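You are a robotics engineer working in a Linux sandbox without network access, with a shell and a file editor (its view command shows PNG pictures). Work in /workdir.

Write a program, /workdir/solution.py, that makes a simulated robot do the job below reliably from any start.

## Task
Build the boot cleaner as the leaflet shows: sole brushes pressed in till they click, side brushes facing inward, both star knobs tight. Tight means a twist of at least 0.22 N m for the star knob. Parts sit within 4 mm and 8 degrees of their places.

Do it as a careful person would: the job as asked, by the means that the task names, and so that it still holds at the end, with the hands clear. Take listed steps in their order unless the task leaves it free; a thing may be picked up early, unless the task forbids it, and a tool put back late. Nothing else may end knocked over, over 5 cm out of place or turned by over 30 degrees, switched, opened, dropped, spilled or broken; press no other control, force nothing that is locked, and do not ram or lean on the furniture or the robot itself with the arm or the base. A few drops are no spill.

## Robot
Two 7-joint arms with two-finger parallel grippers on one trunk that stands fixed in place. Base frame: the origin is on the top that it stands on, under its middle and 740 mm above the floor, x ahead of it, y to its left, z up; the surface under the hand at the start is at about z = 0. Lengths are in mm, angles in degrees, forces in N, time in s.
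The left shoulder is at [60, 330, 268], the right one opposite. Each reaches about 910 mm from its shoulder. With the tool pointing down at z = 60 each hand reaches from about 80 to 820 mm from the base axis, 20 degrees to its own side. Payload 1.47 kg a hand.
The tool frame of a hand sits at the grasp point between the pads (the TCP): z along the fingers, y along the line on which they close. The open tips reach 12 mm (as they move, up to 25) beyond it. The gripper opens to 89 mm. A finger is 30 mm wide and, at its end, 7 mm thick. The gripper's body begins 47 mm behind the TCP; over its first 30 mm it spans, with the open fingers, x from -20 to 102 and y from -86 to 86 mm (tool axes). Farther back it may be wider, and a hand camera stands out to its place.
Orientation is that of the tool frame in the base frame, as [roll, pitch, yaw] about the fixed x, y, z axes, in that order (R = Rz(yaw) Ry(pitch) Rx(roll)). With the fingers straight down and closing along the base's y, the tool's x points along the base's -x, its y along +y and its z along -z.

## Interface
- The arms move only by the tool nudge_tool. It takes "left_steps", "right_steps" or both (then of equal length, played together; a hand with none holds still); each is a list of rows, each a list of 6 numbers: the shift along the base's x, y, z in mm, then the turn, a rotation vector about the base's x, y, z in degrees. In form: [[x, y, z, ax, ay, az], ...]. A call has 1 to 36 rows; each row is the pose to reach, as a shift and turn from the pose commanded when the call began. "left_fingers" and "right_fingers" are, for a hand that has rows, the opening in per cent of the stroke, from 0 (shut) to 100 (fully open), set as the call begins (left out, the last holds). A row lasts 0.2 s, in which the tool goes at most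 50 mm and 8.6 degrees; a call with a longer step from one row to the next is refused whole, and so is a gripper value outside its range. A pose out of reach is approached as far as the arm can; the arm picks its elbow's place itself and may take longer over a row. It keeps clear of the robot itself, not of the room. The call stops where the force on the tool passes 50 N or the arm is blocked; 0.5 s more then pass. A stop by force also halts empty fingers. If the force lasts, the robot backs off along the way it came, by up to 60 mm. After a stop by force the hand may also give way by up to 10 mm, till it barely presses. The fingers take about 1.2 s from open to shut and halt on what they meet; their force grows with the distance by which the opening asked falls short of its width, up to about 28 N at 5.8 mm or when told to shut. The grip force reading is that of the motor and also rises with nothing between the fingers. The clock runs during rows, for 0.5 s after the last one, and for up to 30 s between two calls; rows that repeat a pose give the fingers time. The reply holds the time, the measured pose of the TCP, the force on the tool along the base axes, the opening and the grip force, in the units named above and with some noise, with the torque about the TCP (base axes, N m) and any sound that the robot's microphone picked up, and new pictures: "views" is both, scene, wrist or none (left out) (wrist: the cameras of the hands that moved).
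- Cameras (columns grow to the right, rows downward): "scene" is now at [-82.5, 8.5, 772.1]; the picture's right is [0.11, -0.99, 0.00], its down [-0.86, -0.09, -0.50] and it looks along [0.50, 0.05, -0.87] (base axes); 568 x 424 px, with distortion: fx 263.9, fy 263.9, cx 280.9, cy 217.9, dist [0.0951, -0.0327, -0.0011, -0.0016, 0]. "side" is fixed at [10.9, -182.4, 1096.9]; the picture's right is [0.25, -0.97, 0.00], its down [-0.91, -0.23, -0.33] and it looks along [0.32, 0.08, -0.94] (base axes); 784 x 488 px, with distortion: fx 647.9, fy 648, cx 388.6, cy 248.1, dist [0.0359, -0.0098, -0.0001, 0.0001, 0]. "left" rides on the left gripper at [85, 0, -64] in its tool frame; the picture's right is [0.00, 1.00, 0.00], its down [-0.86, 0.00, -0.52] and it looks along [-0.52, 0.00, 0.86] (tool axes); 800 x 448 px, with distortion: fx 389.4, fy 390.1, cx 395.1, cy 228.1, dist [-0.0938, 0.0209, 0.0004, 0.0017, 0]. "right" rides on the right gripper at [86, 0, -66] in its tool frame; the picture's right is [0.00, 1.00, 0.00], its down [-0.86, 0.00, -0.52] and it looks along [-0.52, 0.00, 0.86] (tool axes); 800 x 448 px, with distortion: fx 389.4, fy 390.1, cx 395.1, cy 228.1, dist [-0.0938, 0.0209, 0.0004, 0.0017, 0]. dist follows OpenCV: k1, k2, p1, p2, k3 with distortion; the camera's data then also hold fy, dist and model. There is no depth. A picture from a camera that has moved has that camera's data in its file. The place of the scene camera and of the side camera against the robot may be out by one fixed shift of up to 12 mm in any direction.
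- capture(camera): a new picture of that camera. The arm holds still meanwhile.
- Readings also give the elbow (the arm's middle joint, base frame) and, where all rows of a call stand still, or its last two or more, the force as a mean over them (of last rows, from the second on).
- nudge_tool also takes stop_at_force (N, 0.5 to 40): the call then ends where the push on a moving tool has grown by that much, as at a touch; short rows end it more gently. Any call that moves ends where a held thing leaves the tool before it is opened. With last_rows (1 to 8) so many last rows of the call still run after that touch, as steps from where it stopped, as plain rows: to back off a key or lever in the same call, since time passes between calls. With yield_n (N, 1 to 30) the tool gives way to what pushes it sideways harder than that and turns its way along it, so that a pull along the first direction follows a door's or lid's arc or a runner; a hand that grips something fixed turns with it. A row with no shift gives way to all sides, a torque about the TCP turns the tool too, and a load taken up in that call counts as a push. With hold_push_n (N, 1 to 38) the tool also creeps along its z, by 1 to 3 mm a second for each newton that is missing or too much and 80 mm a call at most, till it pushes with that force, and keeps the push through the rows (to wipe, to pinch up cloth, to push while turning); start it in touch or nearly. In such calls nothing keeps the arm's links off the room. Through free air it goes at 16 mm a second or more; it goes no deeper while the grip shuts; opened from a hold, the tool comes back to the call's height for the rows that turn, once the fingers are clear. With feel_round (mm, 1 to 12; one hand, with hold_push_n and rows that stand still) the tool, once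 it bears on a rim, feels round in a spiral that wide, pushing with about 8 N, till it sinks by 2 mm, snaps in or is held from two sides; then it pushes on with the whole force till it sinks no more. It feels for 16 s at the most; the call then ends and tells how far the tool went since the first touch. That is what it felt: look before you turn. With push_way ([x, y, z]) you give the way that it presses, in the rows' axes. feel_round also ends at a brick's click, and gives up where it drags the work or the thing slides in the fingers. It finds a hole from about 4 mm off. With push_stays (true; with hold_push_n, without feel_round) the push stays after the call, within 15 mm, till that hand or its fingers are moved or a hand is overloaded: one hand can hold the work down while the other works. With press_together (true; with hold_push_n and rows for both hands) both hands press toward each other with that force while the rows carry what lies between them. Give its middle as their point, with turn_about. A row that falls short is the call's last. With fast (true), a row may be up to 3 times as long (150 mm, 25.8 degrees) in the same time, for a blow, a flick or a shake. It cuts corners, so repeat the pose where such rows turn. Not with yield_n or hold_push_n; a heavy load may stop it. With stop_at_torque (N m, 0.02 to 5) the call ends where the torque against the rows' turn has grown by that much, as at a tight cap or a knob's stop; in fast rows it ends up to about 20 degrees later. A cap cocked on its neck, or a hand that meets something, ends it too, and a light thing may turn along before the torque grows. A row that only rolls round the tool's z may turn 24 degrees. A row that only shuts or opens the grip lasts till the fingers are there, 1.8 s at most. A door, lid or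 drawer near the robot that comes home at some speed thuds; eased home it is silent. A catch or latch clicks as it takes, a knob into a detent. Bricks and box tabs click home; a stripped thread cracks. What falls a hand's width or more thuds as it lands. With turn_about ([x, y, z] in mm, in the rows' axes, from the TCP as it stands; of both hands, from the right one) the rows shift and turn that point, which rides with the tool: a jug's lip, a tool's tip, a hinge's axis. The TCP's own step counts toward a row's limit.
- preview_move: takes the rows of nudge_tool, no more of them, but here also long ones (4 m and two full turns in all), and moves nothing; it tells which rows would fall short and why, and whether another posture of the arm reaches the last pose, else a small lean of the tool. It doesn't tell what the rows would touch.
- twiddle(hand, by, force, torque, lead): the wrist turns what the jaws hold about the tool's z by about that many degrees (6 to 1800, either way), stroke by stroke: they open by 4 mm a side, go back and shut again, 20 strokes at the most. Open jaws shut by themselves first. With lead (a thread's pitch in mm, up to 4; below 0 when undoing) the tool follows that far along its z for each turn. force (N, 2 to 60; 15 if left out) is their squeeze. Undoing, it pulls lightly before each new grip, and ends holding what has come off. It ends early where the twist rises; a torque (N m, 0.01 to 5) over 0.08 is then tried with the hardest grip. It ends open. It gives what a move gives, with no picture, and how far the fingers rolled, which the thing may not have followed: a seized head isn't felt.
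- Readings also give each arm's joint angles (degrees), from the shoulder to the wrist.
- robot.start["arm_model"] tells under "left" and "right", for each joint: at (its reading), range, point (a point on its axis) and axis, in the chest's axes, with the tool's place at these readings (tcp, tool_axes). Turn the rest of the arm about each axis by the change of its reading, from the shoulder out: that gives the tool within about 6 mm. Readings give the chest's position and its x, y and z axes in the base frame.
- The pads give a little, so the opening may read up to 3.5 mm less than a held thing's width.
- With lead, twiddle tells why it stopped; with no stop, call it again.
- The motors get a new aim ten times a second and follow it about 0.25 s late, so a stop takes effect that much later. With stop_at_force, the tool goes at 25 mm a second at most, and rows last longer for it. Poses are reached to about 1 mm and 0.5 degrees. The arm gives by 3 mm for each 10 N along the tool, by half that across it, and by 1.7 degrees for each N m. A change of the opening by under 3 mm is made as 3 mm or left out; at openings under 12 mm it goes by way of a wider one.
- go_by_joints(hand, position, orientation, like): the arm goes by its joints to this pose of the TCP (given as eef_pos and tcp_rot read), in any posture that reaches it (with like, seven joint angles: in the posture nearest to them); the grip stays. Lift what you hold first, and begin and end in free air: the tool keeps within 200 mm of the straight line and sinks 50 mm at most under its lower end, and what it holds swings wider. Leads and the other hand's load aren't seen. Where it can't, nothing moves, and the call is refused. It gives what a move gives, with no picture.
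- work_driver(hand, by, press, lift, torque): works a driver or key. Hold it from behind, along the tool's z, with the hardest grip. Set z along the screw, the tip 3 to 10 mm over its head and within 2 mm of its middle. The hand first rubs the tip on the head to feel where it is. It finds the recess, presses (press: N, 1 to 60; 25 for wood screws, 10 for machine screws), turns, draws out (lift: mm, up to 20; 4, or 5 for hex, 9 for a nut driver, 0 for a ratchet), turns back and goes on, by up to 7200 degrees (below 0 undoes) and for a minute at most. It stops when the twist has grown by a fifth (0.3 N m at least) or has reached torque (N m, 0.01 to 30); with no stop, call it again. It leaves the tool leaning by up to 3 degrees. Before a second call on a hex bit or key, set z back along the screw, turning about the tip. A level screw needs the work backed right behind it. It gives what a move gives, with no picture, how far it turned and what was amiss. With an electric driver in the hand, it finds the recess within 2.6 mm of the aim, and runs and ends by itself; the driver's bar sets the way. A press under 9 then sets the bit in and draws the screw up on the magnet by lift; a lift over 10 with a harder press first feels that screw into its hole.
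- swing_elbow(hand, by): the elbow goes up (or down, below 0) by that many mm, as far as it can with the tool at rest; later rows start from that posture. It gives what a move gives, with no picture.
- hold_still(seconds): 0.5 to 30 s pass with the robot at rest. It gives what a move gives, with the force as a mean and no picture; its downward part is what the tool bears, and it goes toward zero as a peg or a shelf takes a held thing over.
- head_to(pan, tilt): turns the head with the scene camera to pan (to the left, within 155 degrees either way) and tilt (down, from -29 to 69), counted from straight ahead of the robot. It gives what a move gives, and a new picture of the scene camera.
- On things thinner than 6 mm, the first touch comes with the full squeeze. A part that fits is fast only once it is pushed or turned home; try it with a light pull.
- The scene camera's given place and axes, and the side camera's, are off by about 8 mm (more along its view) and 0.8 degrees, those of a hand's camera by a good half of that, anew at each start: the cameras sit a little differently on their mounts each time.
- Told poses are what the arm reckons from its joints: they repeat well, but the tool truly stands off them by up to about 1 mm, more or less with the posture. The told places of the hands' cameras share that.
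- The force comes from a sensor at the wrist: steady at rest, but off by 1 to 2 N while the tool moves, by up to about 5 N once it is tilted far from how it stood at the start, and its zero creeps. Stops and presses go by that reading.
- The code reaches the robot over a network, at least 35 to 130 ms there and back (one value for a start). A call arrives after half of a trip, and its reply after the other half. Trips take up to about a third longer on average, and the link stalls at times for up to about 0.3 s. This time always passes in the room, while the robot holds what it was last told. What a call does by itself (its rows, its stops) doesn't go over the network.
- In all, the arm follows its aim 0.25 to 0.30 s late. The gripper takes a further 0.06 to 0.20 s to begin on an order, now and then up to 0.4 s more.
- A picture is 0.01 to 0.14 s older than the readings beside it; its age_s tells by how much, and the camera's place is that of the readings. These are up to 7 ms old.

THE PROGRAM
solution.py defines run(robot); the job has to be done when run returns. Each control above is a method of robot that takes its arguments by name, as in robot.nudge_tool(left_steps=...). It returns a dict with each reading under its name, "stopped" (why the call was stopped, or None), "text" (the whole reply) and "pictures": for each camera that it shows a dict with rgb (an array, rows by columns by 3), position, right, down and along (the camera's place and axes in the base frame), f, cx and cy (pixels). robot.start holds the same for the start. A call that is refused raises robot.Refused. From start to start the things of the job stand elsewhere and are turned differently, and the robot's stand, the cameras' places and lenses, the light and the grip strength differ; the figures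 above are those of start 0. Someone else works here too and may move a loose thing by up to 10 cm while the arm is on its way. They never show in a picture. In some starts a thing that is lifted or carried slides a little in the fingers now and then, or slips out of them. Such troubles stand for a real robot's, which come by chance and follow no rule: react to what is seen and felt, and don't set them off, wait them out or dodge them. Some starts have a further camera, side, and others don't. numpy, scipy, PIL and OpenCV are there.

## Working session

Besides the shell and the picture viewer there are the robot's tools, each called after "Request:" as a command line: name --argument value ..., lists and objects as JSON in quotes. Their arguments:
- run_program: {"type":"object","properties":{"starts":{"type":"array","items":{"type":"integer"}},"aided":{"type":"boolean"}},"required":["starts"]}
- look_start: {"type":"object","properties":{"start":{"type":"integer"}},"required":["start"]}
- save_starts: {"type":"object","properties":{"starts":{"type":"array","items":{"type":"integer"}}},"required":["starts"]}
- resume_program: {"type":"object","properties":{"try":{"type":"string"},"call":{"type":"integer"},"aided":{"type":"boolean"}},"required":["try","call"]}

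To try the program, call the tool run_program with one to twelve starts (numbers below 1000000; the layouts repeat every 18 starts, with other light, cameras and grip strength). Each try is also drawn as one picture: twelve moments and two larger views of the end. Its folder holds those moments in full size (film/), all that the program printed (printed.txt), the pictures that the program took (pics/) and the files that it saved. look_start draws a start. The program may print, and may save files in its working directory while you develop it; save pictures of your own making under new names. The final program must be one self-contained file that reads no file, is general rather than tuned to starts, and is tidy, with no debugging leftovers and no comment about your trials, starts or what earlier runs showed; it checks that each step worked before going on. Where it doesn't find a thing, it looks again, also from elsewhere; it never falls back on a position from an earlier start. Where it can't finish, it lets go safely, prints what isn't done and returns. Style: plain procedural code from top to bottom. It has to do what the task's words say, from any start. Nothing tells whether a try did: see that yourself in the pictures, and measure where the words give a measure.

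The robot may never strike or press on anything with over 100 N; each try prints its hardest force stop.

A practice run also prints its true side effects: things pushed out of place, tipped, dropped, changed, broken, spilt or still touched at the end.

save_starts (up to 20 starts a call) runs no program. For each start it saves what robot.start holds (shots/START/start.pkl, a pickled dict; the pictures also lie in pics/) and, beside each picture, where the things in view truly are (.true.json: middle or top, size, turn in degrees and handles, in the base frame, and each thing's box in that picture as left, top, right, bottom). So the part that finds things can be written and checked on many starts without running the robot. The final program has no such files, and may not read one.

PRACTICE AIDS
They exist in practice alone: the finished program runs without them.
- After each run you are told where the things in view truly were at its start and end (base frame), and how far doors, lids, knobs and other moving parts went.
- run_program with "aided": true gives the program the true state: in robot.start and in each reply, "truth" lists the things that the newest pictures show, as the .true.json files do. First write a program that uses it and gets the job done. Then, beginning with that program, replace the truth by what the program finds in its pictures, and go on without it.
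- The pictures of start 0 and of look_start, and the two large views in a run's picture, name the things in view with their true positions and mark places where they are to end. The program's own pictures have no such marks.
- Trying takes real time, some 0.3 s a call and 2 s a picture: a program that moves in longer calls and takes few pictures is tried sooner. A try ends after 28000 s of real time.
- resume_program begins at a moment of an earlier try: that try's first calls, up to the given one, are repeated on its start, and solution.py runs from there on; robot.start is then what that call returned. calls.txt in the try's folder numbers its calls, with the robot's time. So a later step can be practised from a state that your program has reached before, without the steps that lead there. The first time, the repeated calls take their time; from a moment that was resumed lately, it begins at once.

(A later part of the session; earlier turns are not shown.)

```bash
cd /workdir; ls; cat mk.sh; wc -l src/*.py dev_tail.py; cat src/a_head.py src/b_arm.py src/b_shapes.py
```

```text
__pycache__
collect_tail.py
dat.py
dev_tail.py
exp2_tail.py
exp_tail.py
fitfoot.py
kin.py
lab.py
lab2.py
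lib0.py
m2.py
mk.sh
mklay.py
my
p.py
pics
runs
shots
solution.py
src
src_v1
start0
t1.py
t10.py
t11.py
t12.py
t13.py
t2.py
t3.py
t4.py
t5.py
t6.py
t7.py
t8.py
t9.py
test_tail.py
vis0.py
vw.py
#!/bin/sh
cd /workdir; cat src/*.py > solution.py; [ "$1" = final ] || cat dev_tail.py >> solution.py; python3 -m py_compile solution.py && wc -l solution.py
   97 src/a_head.py
  124 src/b_arm.py
  144 src/b_shapes.py
   83 src/c_view.py
  173 src/d_find.py
  219 src/e_plan.py
  258 src/f_see.py
  229 src/g_steps.py
   74 dev_tail.py
 1401 total
"""Builds the boot cleaner in the leaflet's order, with both hands and their cameras.

Poses are 4 x 4 matrices; lengths are in mm and angles in degrees. A part's own frame lies in the
middle of its underside, with x along its length and z up. The foot's frame lies on the table
between its two rods, with x pointing away from the slots of the mud bar.
"""
import itertools
from operator import itemgetter
from types import SimpleNamespace

import cv2
import numpy as np
from scipy.optimize import least_squares
from scipy.spatial.transform import Rotation

HANDS = {"left": 1, "right": -1}  # the side of the trunk that each arm stands on
FULL_OPENING = 88.8
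FLIP = np.diag([1.0, -1.0, -1.0, 1.0])  # from an upright frame to a tool that points down
first = itemgetter(0)


class Trouble(Exception):
    """A step didn't work."""


class Lost(Trouble):
    """A part isn't where it should be, and has to be looked for. Holds the part and what happened."""


# ---------------------------------------------------------------- poses

def pose(x=0.0, y=0.0, z=0.0, yaw=0.0, pitch=0.0, roll=0.0):
    out = np.eye(4)
    out[:3, :3] = Rotation.from_euler("xyz", [roll, pitch, yaw], degrees=True).as_matrix()
    out[:3, 3] = x, y, z
    return out


def shift_and_turn(six):
    """The pose that a shift and a rotation vector stand for."""
    out = np.eye(4)
    out[:3, :3] = cv2.Rodrigues(np.radians(np.asarray(six[3:], float)))[0]
    out[:3, 3] = six[:3]
    return out


def difference(start, end):
    """The shift and the rotation vector, in the base's axes, that lead from one pose to another."""
    turn = Rotation.from_matrix(end[:3, :3] @ start[:3, :3].T).as_rotvec(degrees=True)
    return np.concatenate([end[:3, 3] - start[:3, 3], turn])


def apart(one, other):
    """The distance and the angle between two poses."""
    return np.linalg.norm(difference(one, other).reshape(2, 3), axis=1)


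def inv(frame):
    return np.linalg.inv(frame)


def carry(frame, points):
    return np.asarray(points, float) @ frame[:3, :3].T + frame[:3, 3]


def yaw_of(frame):
    return np.degrees(np.arctan2(frame[1, 0], frame[0, 0]))


def tilt_of(frame):
    return np.degrees(np.arccos(np.clip(frame[2, 2], -1, 1)))


def level(frame):
    return pose(*frame[:3, 3], yaw_of(frame))


def wrap(angle):
    return (angle + 180.0) % 360.0 - 180.0


def raised(frame, by):
    return pose(z=by) @ frame


def at_height(frame, z):
    return raised(frame, z - frame[2, 3])


def tip_length(opening):
    """How far the finger tips reach beyond the TCP; the fingers swing on links of 55 mm."""
    return np.sqrt(55.0 ** 2 - (opening / 2 - 8.9) ** 2) - 30.0


def other_hand(hand):
    return next(name for name in HANDS if name != hand)


# ---------------------------------------------------------------- the arms

def tool_pose(w, hand):
    roll, pitch, yaw = w.reply[hand + "_tcp_rot"]
    return pose(*w.reply[hand + "_eef_pos"], yaw, pitch, roll)


def joints(w, hand):
    return np.array(w.reply[hand + "_joint angles"], float)


def opening(w, hand):
    return w.reply[hand + "_opening"]


def forward(w, hand, angles):
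    """The tool's pose and the places of the seven joints at these joint angles."""
    arm = w.robot.start["arm_model"][hand]
    frame, places = pose(*w.robot.start["chest position"]), []
    for point, axis, turn in zip(arm["point"], arm["axis"], np.subtract(angles, arm["at"])):
        places.append(carry(frame, point))
        step = shift_and_turn([0, 0, 0, *np.multiply(axis, turn)])
        step[:3, 3] = point - step[:3, :3] @ point
        frame = frame @ step
    tool = np.eye(4)
    tool[:3, :3], tool[:3, 3] = np.transpose(arm["tool_axes"]), arm["tcp"]
    return frame @ tool, np.array(places)


def posture(w, hand, goal, swivel=0.0):
    """Joint angles with the elbow up that bring the tool to the goal, or None.

    The swivel is the forearm's roll. Rolled over, the wrist stands beyond the hand, which lets
    the hand come close to its own shoulder.
    """
    arm = w.robot.start["arm_model"][hand]
    out = goal[:2, 3] - arm["point"][0][:2]
    bearing = np.degrees(np.arctan2(out[1], out[0]))
    sense = np.sign(arm["axis"][0][2])
    reach = np.linalg.norm(out) + (140 if swivel else 0)
    guess = [sense * bearing, reach / 5 - 90, 0, 190 - reach / 6, swivel, -50 if swivel else 60,
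             wrap(sense * (bearing - yaw_of(goal)) - swivel)]

    def miss(angles):
        error = difference(forward(w, hand, angles)[0], goal) * [1, 1, 1, 3, 3, 3]
        return np.append(error, [0.004 * angles[2], (0.1 if swivel else 0.002) * (angles[4] - swivel)])

    found = least_squares(miss, guess, method="lm", max_nfev=250)
    angles = np.append(found.x[:6], wrap(found.x[6]))
    low, high = np.transpose(arm["range"])
    fits = np.linalg.norm(found.fun[:6]) < 0.5 and np.all((angles > low + 4) & (angles < high - 4))
    return angles if fits else None


def take_reply(w, hand, reply, aim=None):
    """Keeps a reply, and the pose that the hand is now commanded to. Tells whether it got to the aim."""
    w.reply = reply
    measured = tool_pose(w, hand)
    reached = aim is not None and not reply["stopped"] and np.all(apart(aim, measured) < [5, 2])
    w.aim[hand] = aim if reached else measured
    w.clicked |= "snap" in reply["text"] or "click" in reply["text"]
    if w.held and hand == w.hand:
        w.held.frame = measured @ w.held.grip
        if "left the tool" in (reply["stopped"] or "") or opening(w, hand) < w.held.width - 3:
            raise Lost(w.held, "slipped in the fingers")
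    return reached


def poses_along(start, goals, step):
    """Poses on straight ways from goal to goal, at most `step` mm and 8 degrees apart."""
    poses = []
    for goal in goals:
        count = max(1, int(np.ceil(max(apart(start, goal) / [step, 8]))))
        for way in np.linspace(0, difference(start, goal), count + 1)[1:]:
            poses.append(shift_and_turn([0, 0, 0, *way[3:]]) @ start)
            poses[-1][:3, 3] = start[:3, 3] + way[:3]
        start = goal
    return poses


def rows_of(start, poses):
    """The rows that lead through the poses; their turns go on smoothly past half a turn."""
    rows = [np.zeros(6)]
    for row in (difference(start, frame) for frame in poses):
        if np.linalg.norm(row[3:] - rows[-1][3:]) > 180:
            row[3:] *= 1 - 360 / np.linalg.norm(row[3:])
        rows.append(row)
    return [row.tolist() for row in rows[1:]]


def move(w, hand, *goals, step=40.0, width=None, **options):
    """Goes straight from goal to goal, by at most `step` mm a row. Tells whether it got there."""
    if width is not None:
        options[hand + "_fingers"] = float(np.clip(100 * width / FULL_OPENING, 0, 100))
    poses = poses_along(w.aim[hand], goals, step)
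    for start in range(0, len(poses), 36):
        batch = poses[start:start + 36]
        reply = w.robot.nudge_tool(**{hand + "_steps": rows_of(w.aim[hand], batch)}, **options)
        if not take_reply(w, hand, reply, batch[-1]):
            return False
    return True


def in_reach(w, hand, *goals):
    """Whether the arm can go straight from goal to goal without meeting the robot or a joint's end."""
    rows = rows_of(w.aim[hand], poses_along(w.aim[hand], goals, 30))
    rows = rows[::-(len(rows) // 36 + 1)][::-1]
    return "fall short" not in w.robot.preview_move(**{hand + "_steps": rows})["text"]


def swing(w, hand, goal, angles):
    """Goes by the joints to the goal in the posture given, in stages if the wrist rolls over."""
    stages = np.linspace(joints(w, hand), angles, 4 if abs(joints(w, hand)[4] - angles[4]) > 90 else 2)
    for aim, like in zip([forward(w, hand, stage)[0] for stage in stages[1:-1]] + [goal], stages[1:]):
        turn = Rotation.from_matrix(aim[:3, :3]).as_euler("xyz", degrees=True)
        try:
            reply = w.robot.go_by_joints(hand=hand, position=aim[:3, 3].tolist(), orientation=turn.tolist(),
                                         like=like.tolist())
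        except w.robot.Refused:
            return False
        take_reply(w, hand, reply, aim)
    return True

# ---------------------------------------------------------------- shapes

def box(x0, x1, y0, y1, z0, z1, crisp=True):
    """A block. One that isn't crisp, like a bed of bristles, hides things but has no edges to fit."""
    return SimpleNamespace(low=np.array([x0, min(y0, y1), z0], float), round=False, crisp=crisp,
                           high=np.array([x1, max(y0, y1), z1], float))


def peg(x, y, radius, z0, z1, crisp=True, lobes=0.0):
    """An upright cylinder, with six lobes if they are given a height. A flat one is the rim of a hole."""
    solid = box(x - radius, x + radius, y - radius, y + radius, z0, z1, crisp)
    solid.round, solid.lobes = True, lobes
    return solid


ROD, ROD_TOP, PLATE_TOP = 108.0, 109.0, 12.0
PLATE = box(-97.5, 84.6, -134.6, 134.6, 0, 9.8)  # its top edges are rounded, so they show lower
FOOT = [PLATE, box(71.2, 76.7, -74.5, 74.5, 12.3, 18.7), box(-76.7, -71.2, -74.5, 74.5, 12.3, 18.7)]
for s in (-1, 1):
    FOOT += [box(-59.5, 59.5, y0 * s, y1 * s, 12.3, 18.7) for y0, y1 in ((22.2, 33.7), (78.2, 91.6), (124.3, 130.6))]
    FOOT += [box(-97, -91.5, 78.3 * s, 97.6 * s, 12.3, 39.8), box(-83.4, -77.8, 78.3 * s, 97.6 * s, 12.3, 39.8),
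             box(-91.5, -83.4, 91.2 * s, 97.6 * s, 12.3, 39.8), peg(0, ROD * s, 3.8, 12.3, ROD_TOP)]
SHAPES = {
    "foot": FOOT,
    "sole brush": [box(-70, 70, -20.7, 20.7, 1.5, 17), box(-66, 66, -18.5, 18.5, 17, 38, False)],
    "mud bar": [box(-90, 90, -3, 3, 0, 45)],
    "side brush": [box(-70, 70, -15, 15, 0, 85), peg(0, 0, 5, 85, 85), box(-66, 66, 15, 41, 33, 70, False)],
    "rain cover": [box(-70, 70, -19, 19, 13, 15), peg(0, 0, 4.7, 15, 15), box(-70, 70, -19, 19, 0, 13, False)],
    "star knob": [peg(0, 0, 16.2, 12.5, 23.5, lobes=1.6), peg(0, 0, 9, 0, 12.5)],
    "rest": [box(-60, 60, -20, 20, 0, 18, False)],
    "leaflet": [box(-97 + z * 0.36, 97, -210, 210, z, z + 33, False) for z in range(0, 240, 33)],
    "head's post": [peg(0, 0, 56, 0, 70, False), peg(0, 0, 44, 70, 420, False)],
    "arm's base": [peg(0, 0, 66, 0, 12, False), peg(0, 0, 50, 0, 160, False), peg(0, 0, 68, 160, 330, False)],
}
HAND = [box(-20, 20, -52, 52, -80, -47), box(-57, 40, -52, 52, -150, -78), box(20, 112, -46, 46, -110, -58),
        peg(0, 0, 48, -300, -150)]


def thing(kind, frame):
    return SimpleNamespace(kind=kind, frame=frame, solids=SHAPES[kind], grip=None, width=None, marks=None, failed=set())


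def finger_solids(width):
    """The two fingers at this opening, in the tool's frame."""
    tip = tip_length(width)
    steps = ((8, tip - 12, tip), (16, tip - 50, tip - 11), (25, tip - 62, tip - 50), (48, -60, tip - 62))
    return [box(-15, 15, s * width / 2, s * (width / 2 + thick), z0, z1, False)
            for s in (-1, 1) for thick, z0, z1 in steps]


def corners(solid):
    if not solid.round:
        return np.array(list(itertools.product(*zip(solid.low, solid.high))))
    ring = [(np.cos(angle), np.sin(angle), z) for angle in np.radians(range(0, 360, 30)) for z in (-1, 1)]
    return (solid.low + solid.high) / 2 + (solid.high - solid.low) / 2 * ring


def filling(solids):
    """Points that fill the solids, about 14 mm apart."""
    points = []
    for solid in solids:
        grid = np.array(list(itertools.product(*(np.linspace(low, high, int((high - low) / 14) + 2)
                                                 for low, high in zip(solid.low, solid.high)))))
        points.append(grid[distances(grid, solid) < 2])
    return np.vstack(points)


def distances(points, solid):
    """How far each point lies outside a solid."""
    half = (solid.high - solid.low) / 2
    off = abs(points - solid.low - half)
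    if solid.round:
        off[:, 0], off[:, 1] = np.hypot(off[:, 0], off[:, 1]), 0
    return np.linalg.norm(np.maximum(off - half, 0), axis=1) + np.minimum((off - half).max(axis=1), 0)


def room(points, things):
    """The least distance from the points to the things, counted up to 40 mm."""
    least = 40.0
    for other in things:
        local = carry(inv(other.frame), points)
        local = local[np.all(abs(local[:, :2]) < (260 if other.kind in ("foot", "leaflet") else 135), axis=1)]
        least = min([least] + [distances(local, solid).min() for solid in other.solids if len(local)])
    return least


def skyline(things):
    """A map, in cells of 5 mm, of how high the things stand within 20 mm of each place."""
    points = np.vstack([carry(other.frame, filling(other.solids)) for other in things])
    tops = np.zeros((500, 500), np.float32)
    np.maximum.at(tops, cells(points), points[:, 2])
    return cv2.dilate(tops, cv2.getStructuringElement(cv2.MORPH_ELLIPSE, (9, 9)))


def cells(points):
    return tuple(np.clip(np.round(points[:, :2].T / 5).astype(int) + 250, 0, 499))


def clear_of(tops, tool, points):
    """The tool's pose at the height where its points pass 15 mm over the skyline."""
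    placed = carry(tool, points)
    return raised(tool, (tops[cells(placed)] - placed[:, 2]).max() + 15)


def hidden(points, eye, solids):
    """Which points have a solid between them and the eye."""
    rays, out = eye - points + 1e-9, np.zeros(len(points), bool)
    for solid in solids:
        margin = 0.05 + solid.round * 0.15 * (solid.high - solid.low) * [1, 1, 0]
        if solid.high[2] > solid.low[2]:
            one, other = (solid.low + margin - points) / rays, (solid.high - margin - points) / rays
            enter, leave = np.minimum(one, other).max(1), np.maximum(one, other).min(1)
            out |= (leave > np.maximum(enter, 0)) & (enter < 1)
    return out


def edges_of(solid, eye):
    """The edges of a solid as pairs of ends; for a round one, those that make its outline from the eye."""
    if not solid.round:
        ends = corners(solid)
        return [(ends[i], ends[i | bit]) for i in range(8) for bit in (1, 2, 4) if not i & bit]
    middle, radius = (solid.low + solid.high)[:2] / 2, (solid.high[0] - solid.low[0]) / 2
    half = 30 if solid.lobes else 12
    angles = np.arctan2(*(eye[:2] - middle)[::-1]) + np.linspace(-0.5, 1.5, 2 * half + 1) * np.pi
    rim = middle + ((radius + solid.lobes * np.cos(6 * angles)) * [np.cos(angles), np.sin(angles)]).T
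    ends = sorted((solid.high[2], solid.low[2]), key=lambda z: abs(z - eye[2]))
    near, far = (np.insert(rim, 2, z, axis=1) for z in ends)
    edges = list(zip(near[:-1], near[1:]))
    if solid.high[2] > solid.low[2]:
        edges += list(zip(far[:half], far[1:])) + [(far[0], near[0]), (far[half], near[half])]
    return edges


def edge_points(solids, eye):
    """Points along the crisp edges, about six pixels apart, and the edges' directions there."""
    points, ways = [], []
    for start, end in (edge for solid in solids if solid.crisp for edge in edges_of(solid, eye)):
        sight = start + end - 2 * eye
        count = int(np.linalg.norm(np.cross(end - start, sight)) / (sight @ sight) * 130) + 1
        points.append(start + np.outer((np.arange(count) + 1) / (count + 1), end - start))
        ways.append(np.tile((end - start) / np.linalg.norm(end - start), (count, 1)))
    return np.vstack(points), np.vstack(ways)
```

```bash
cd /workdir; cat src/c_view.py src/d_find.py
```

```text
# ---------------------------------------------------------------- pictures

def make_view(w, hand, picture):
    """A hand camera's picture, with the pose that the robot tells for the camera."""
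    told = np.eye(4)
    left, _, right = np.linalg.svd(np.transpose([picture["right"], picture["down"], picture["along"]]))
    told[:3, :3], told[:3, 3] = left @ right, picture["position"]
    colour = cv2.GaussianBlur(picture["rgb"].astype(np.float32), (0, 0), 0.8) / 255
    view = SimpleNamespace(hand=hand, picture=picture, told=told, colour=colour, tool=tool_pose(w, hand),
                           opening=opening(w, hand), classes=None)
    blank_robot(w, view)
    return view


def eye_of(w, view):
    return view.told @ w.mount[view.hand]


def project(view, eye, points):
    """The pixels of points in the base frame, seen from the camera pose `eye`."""
    picture = view.picture
    seen = (points - eye[:3, 3]) @ eye[:3, :3]
    depth = np.maximum(seen[..., 2], 1.0)
    x, y = seen[..., 0] / depth, seen[..., 1] / depth
    k1, k2, p1, p2, k3 = picture["dist"]
    r2 = np.minimum(x * x + y * y, 2.5)
    bulge = 1 + r2 * (k1 + r2 * (k2 + r2 * k3))
    return np.stack([picture["f"] * (x * bulge + 2 * p1 * x * y + p2 * (r2 + 2 * x * x)) + picture["cx"],
                     picture["fy"] * (y * bulge + 2 * p2 * x * y + p1 * (r2 + 2 * y * y)) + picture["cy"]], -1)


def sample(image, pixels, way=cv2.INTER_LINEAR):
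    return cv2.remap(image, pixels.astype(np.float32), None, way)


def blank_out(w, view, frame, solids, margin):
    """Marks the pixels that these solids cover as telling nothing."""
    eye, covered = eye_of(w, view), np.zeros(view.free.shape, np.uint8)
    for solid in solids:
        ends = carry(frame, corners(solid))
        points = np.vstack([np.linspace(one, other, 7) for one, other in itertools.combinations(ends, 2)])
        points = points[(points - eye[:3, 3]) @ eye[:3, 2] > 15]
        if len(points):
            cv2.fillConvexPoly(covered, cv2.convexHull(project(view, eye, points).astype(np.int32)), 1)
    view.free[cv2.dilate(covered, np.ones((margin, margin), np.uint8)) > 0] = 0


def blank_robot(w, view):
    view.free = np.ones(view.colour.shape[:2], np.float32)
    blank_out(w, view, view.tool, finger_solids(view.opening), 9 if view.hand in w.calibrated else 37)
    for member in w.trunk:
        blank_out(w, view, member.frame, member.solids, 3)


def ramp(value, start, end):
    return np.clip((value - start) / (end - start), 0, 1)


def classes_of(w, view):
    """How well each pixel fits each class, by its colour against the table's. Black and tawny are bristles."""
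    if view.classes is None:
        grid = np.moveaxis(np.mgrid[80:700:6, -600:600:6, 0:1][..., 0], 0, -1)
        pixels = project(view, eye_of(w, view), grid)
        logs = np.log(view.colour + 0.04)
        table = sample(logs, pixels)[sample(view.free, pixels) > 0.99]
        tint = table @ [-0.5, 1, -0.5]
        table = np.median(table[tint < np.percentile(tint, 25) + 0.04], axis=0)
        r, g, b = np.moveaxis(logs - table, -1, 0)
        light, warmth, tint = (r + g + b) / 3, r - b, g - (r + b) / 2
        white = ramp(light, 0.15, 0.3) * ramp(logs[..., 0] - logs[..., 2], 0.16, 0.08)
        red = ramp(tint, -0.12, -0.25)
        wood = ramp(warmth + 0.6 * light, 0.12, 0.3) * ramp(warmth, -0.2, -0.1) * (1 - red) * (1 - white)
        green = ramp(tint, 0.03, 0.08) * ramp(g - r, 0.05, 0.15) * (1 - wood)
        dark = ramp(light, -0.35, -1.2) * (1 - green)
        metal = np.maximum(white, ramp(warmth, -0.05, -0.14) * (1 - green) * (1 - dark) * (1 - wood))
        tuft = np.ones((2 * int(2600 / max(view.told[2, 3], 150)) + 1,) * 2, np.uint8)
        rough = cv2.morphologyEx(light, cv2.MORPH_CLOSE, tuft) - cv2.morphologyEx(light, cv2.MORPH_OPEN, tuft)
        black = cv2.morphologyEx(dark * ramp(warmth, 0.7, 0.45) * (1 - red), cv2.MORPH_CLOSE, tuft)
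        tawny = cv2.morphologyEx(ramp(warmth, 0.3, 0.6) * (1 - red), cv2.MORPH_CLOSE, tuft) * ramp(rough, 0.15, 0.45)
        view.classes = dict(green=green, red=red, wood=wood, metal=metal, dark=dark, black=black, tawny=tawny)
    return view.classes


# ---------------------------------------------------------------- finding things

# What each thing looks like from above. A cue is a class of colour at a height: it fills the first
# rectangles (x0, x1, y0, y1) and is missing from the second ones.
CUES = {
    "foot": [("green", 10, [(-95, 82, -132, 132)],
              [(-116, -102, -135, 135), (89, 103, -135, 135), (-98, 85, 139, 153), (-98, 85, -153, -139)])],
    "leaflet": [("metal", 5, [(-95, -50, -205, 205)], [(-130, -100, -210, 210)]),
                ("metal", 25, [(-95, -65, 150, 205)], [(-95, -65, 214, 250)]),
                ("metal", 25, [(-95, -65, -205, -150)], [(-95, -65, -250, -214)])],
    "sole brush": [("black", 28, [(-62, 62, -14, 14)], [(-70, 70, 25, 33), (-70, 70, -33, -25)]),
                   ("black", 28, [(-64, -46, -14, 14)], [(-86, -74, -16, 16)]),
                   ("black", 28, [(46, 64, -14, 14)], [(74, 86, -16, 16)])],
    "mud bar": [("metal", 45, [(-88, 88, -2, 2)], [(-88, 88, 6, 12), (-88, 88, -12, -6)]),
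                ("metal", 45, [(-88, -70, -2, 2), (70, 88, -2, 2)], [(-108, -94, -2, 2), (94, 108, -2, 2)])],
    "rest": [("wood", 12, [(-56, 56, 7, 17), (-56, 56, -17, -7)], [(-56, 56, 26, 34), (-56, 56, -34, -26)]),
             ("metal", 51, [(-88, 88, -2, 2)], [(-88, 88, 6, 12), (-88, 88, -12, -6)]),
             ("metal", 51, [(-88, -70, -2, 2), (70, 88, -2, 2)], [(-108, -94, -2, 2), (94, 108, -2, 2)])],
    "side brush": [("wood", 85, [(-68, 68, -13, 13)], [(-70, 70, -40, -20), (-90, -74, -15, 15), (74, 90, -15, 15)]),
                   ("wood", 85, [(-14, -7, -10, 10), (7, 14, -10, 10), (-7, 7, 7, 12), (-7, 7, -12, -7)], [(-2, 2, -2, 2)]),
                   ("tawny", 62, [(-60, 60, 22, 38)], [(-60, 60, 50, 58), (-60, 60, -34, -18)])],
    "rain cover": [("metal", 15, [(-68, 68, -17, 17)], [(-70, 70, 23, 31), (-70, 70, -31, -23)]),
                   ("metal", 15, [(-68, -54, -17, 17), (54, 68, -17, 17)], [(-84, -74, -19, 19), (74, 84, -19, 19)]),
                   ("dark", 15, [(-2, 2, -2, 2)], [(-14, -7, -10, 10), (7, 14, -10, 10)])],
    "star knob": [("red", 20, [(-11, 11, -11, 11)],
                   [(-28, -21, -20, 20), (21, 28, -20, 20), (-20, 20, 21, 28), (-20, 20, -28, -21)])],
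}
TABLE = (20, 720, -660, 660)
# The turns about its length at which a fallen part comes to rest, and the colours of its solids.
LIES = {"sole brush": (0, -82, 180), "mud bar": (0, 90), "side brush": (0, -52, -90, 90),
        "rain cover": (0, 90, 180), "star knob": (0, 54, 90, 180)}
COLOURS = {"sole brush": ("wood", "black"), "mud bar": ("metal",), "side brush": ("wood", None, "tawny"),
           "rain cover": (None, None, "metal"), "star knob": ("red",)}


def lying(kind, lie):
    """The frame of a part that lies on the table, turned about its length."""
    frame = pose(roll=lie)
    return raised(frame, -min(carry(frame, corners(solid))[:, 2].min() for solid in SHAPES[kind]) if lie else 0)


def cues_of(kind, lie):
    if not lie:
        return CUES[kind]
    cues, frame = [], lying(kind, lie)
    for name, solid in zip(COLOURS[kind], SHAPES[kind]):
        ends = carry(frame, corners(solid))
        (x0, y0, _), (x1, y1, top) = ends.min(axis=0), ends.max(axis=0)
        middle = carry(inv(frame), [[0, (y0 + y1) / 2, top], [0, (y0 + y1) / 2, 999]])
        if name and not hidden(middle[:1], middle[1], SHAPES[kind])[0]:
            ring = [(x0 - 14, x0 - 5, y0, y1), (x1 + 5, x1 + 14, y0, y1), (x0, x1, y0 - 14, y0 - 5),
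                    (x0, x1, y1 + 5, y1 + 14)]
            cues.append((name, top, [(x0 + 3, x1 - 3, y0 + 3, y1 - 3)], ring))
    return cues


def top_view(w, views, name, height, xs, ys):
    """A class of colour on a level plane, as the mean over the pictures; undecided where none shows it."""
    grid = np.stack(np.meshgrid(xs, ys, [height], indexing="ij"), -1)[:, :, 0]
    total = weights = np.zeros(grid.shape[:2])
    for view in views:
        eye = eye_of(w, view)
        pixels = project(view, eye, grid)
        weight = sample(view.free, pixels) * (eye[2, 3] / np.linalg.norm(grid - eye[:3, 3], axis=2)) ** 8
        total, weights = total + weight * sample(classes_of(w, view)[name], pixels), weights + weight
    return ((total + 0.0008) / (weights + 0.002)).astype(np.float32)


def stencil(inside, outside, yaw, cell):
    """The kernel that takes the mean over some rectangles less the mean over others."""
    half = int(max(np.hypot(max(-x0, x1), max(-y0, y1)) for x0, x1, y0, y1 in inside + outside) / cell) + 2
    grid = np.moveaxis(np.mgrid[-half:half + 1, -half:half + 1], 0, -1) * cell @ pose(yaw=yaw)[:2, :2]
    x, y = grid[..., 0], grid[..., 1]
    inner, outer = (sum(ramp(np.min([x - x0, x1 - x, y - y0, y1 - y], axis=0), -cell / 2, cell / 2)
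                        for x0, x1, y0, y1 in rectangles) for rectangles in (inside, outside))
    return (inner / inner.sum() - outer / outer.sum()).astype(np.float32)


def find(w, views, kind, count=1, area=TABLE, lie=0, floor=0):
    """The likeliest places of a kind of thing within an area, as (likeness, frame)."""
    cell = 5.0 if kind in ("foot", "leaflet") else 2.0
    rim, cues = 50 * cell, cues_of(kind, lie)
    xs, ys = np.arange(area[0] - rim, area[1] + rim, cell), np.arange(area[2] - rim, area[3] + rim, cell)
    maps = [top_view(w, views, name, floor + height, xs, ys) for name, height, _, _ in cues]
    best, best_yaw = np.zeros((2, len(xs), len(ys)))
    span = 360 if lie % 180 else {"star knob": 1, "side brush": 360, "leaflet": 360}.get(kind, 180)
    for yaw in np.arange(0, span, 2 if kind in ("mud bar", "rest") else 4):
        fits = [cv2.filter2D(image, -1, stencil(inside, outside, yaw, cell))
                for image, (_, _, inside, outside) in zip(maps, cues)]
        likeness = (np.mean(fits, axis=0) + np.min(fits, axis=0)) / 2
        best_yaw[likeness > best] = yaw
        best = np.maximum(best, likeness)
    x, y = np.meshgrid(xs, ys, indexing="ij")
    best[(x < area[0]) | (x > area[1]) | (y < area[2]) | (y > area[3])] = 0
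    found = []
    for _ in range(count):
        at = np.unravel_index(best.argmax(), best.shape)
        frame = pose(x[at], y[at], floor, best_yaw[at])
        found.append((best[at], frame @ lying(kind, lie)))
        along, across = np.moveaxis((np.stack([x - x[at], y - y[at]], -1)) @ frame[:2, :2], -1, 0)
        best[(abs(along) < (32 if kind == "star knob" else 120)) & (abs(across) < 36)] = 0
    return found


def find_edges(image, pixels, normals, reach):
    """How far along its normal the nearest strong edge lies from each pixel, and how strong it is."""
    steps = np.arange(-reach - 1, reach + 1.1, 0.5)
    lines = pixels[:, None] + steps[:, None] * normals[:, None]
    beside = normals[:, None, ::-1] * [1.5, -1.5]
    profile = sum(sample(image, lines + k * beside, cv2.INTER_CUBIC) for k in (-1, 0, 1)) / 3
    slope = np.linalg.norm(np.atleast_3d(profile[:, 2:] - profile[:, :-2]), axis=2)
    before, here, after = slope[:, :-2], slope[:, 1:-1], slope[:, 2:]
    peaks = here * (here >= before) * (here >= after)
    at = np.arange(len(pixels)), np.argmax(peaks * np.exp(-0.5 * (steps[2:-2] / reach) ** 2), axis=1)
    shift = 0.25 * (before - after)[at] / ((before - 2 * here + after)[at] - 1e-9)
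    level = np.atleast_3d(profile[:, 2:-2]).mean(axis=2)[at]
    return steps[2:-2][at[1]] + np.clip(shift, -0.25, 0.25), peaks[at] / (abs(level) + 0.04)


def match_edges(view, eye, frame, solids, others, reach, image):
    """Pairs the visible edge points of solids with edges in a picture."""
    local_eye = carry(inv(frame), eye[:3, 3])
    points, ways = edge_points(solids, local_eye)
    placed = carry(frame, points)
    pixels = project(view, eye, placed)
    shown = ~hidden(points, local_eye, solids) & (sample(view.free, pixels[None])[0] > 0.99)
    shown &= np.all((pixels > 3) & (pixels < np.subtract(view.free.shape[::-1], 4)), axis=1)
    for other in others:
        back = inv(other.frame)
        shown &= ~hidden(carry(back, placed), carry(back, eye[:3, 3]), other.solids)
    points, pixels = points[shown], pixels[shown]
    normals = (project(view, eye, carry(frame, points + 0.1 * ways[shown])) - pixels)[:, ::-1] * [1, -1]
    normals /= np.linalg.norm(normals, axis=1, keepdims=True) + 1e-9
    offsets, strength = find_edges(image, pixels, normals, reach) if shown.any() else np.zeros((2, 0))
    kept = strength > 0.025
    return points[kept], (pixels + offsets[:, None] * normals)[kept], normals[kept], len(points)


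def fit(w, views, frame, solids, slack, reaches=(6, 4, 3, 2), others=(), name=None, calibrate=False):
    """Lays the edges of solids on the edges in pictures.

    The slack tells how far the frame may shift (along, across, up) and turn. With a name, only the
    outline of that class of colour counts. With calibrate, the seat of the camera on its hand is
    fitted too. Gives the frame, and the share of the visible edge points that lie on an edge.
    """
    hand, share, axes = views[0].hand, 0.0, level(frame)
    slack = np.concatenate([slack, np.multiply([8, 8, 12, 1, 1, 1], calibrate)])
    mounts, guess = dict(w.mount), np.zeros(np.count_nonzero(slack))

    def unpack(values):
        change = np.zeros(12)
        change[slack > 0] = values * slack[slack > 0]
        eyes = [view.told @ mounts[view.hand] @ shift_and_turn(change[6:]) for view in views]
        return axes @ shift_and_turn(change[:6]) @ inv(axes) @ frame, eyes

    def misses(values):
        placed, eyes = unpack(values)
        return np.concatenate([np.sum((project(view, eye, carry(placed, points)) - pixels) * normals, axis=1)
                               for view, eye, (points, pixels, normals, _) in zip(views, eyes, matches)] + [values])

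    for reach in reaches:
        placed, eyes = unpack(guess)
        matches = [match_edges(view, eye, placed, solids, others, reach,
                               classes_of(w, view)[name] if name else view.colour) for view, eye in zip(views, eyes)]
        result = least_squares(misses, guess, loss="cauchy", f_scale=max(0.6, reach / 3), max_nfev=12)
        guess = result.x
        share = np.sum(abs(result.fun[:-len(guess)]) < 1.2) / max(sum(match[3] for match in matches), 30)
    placed, eyes = unpack(guess)
    if calibrate:
        w.mount[hand] = inv(views[0].told) @ eyes[0]
    return placed, share
```

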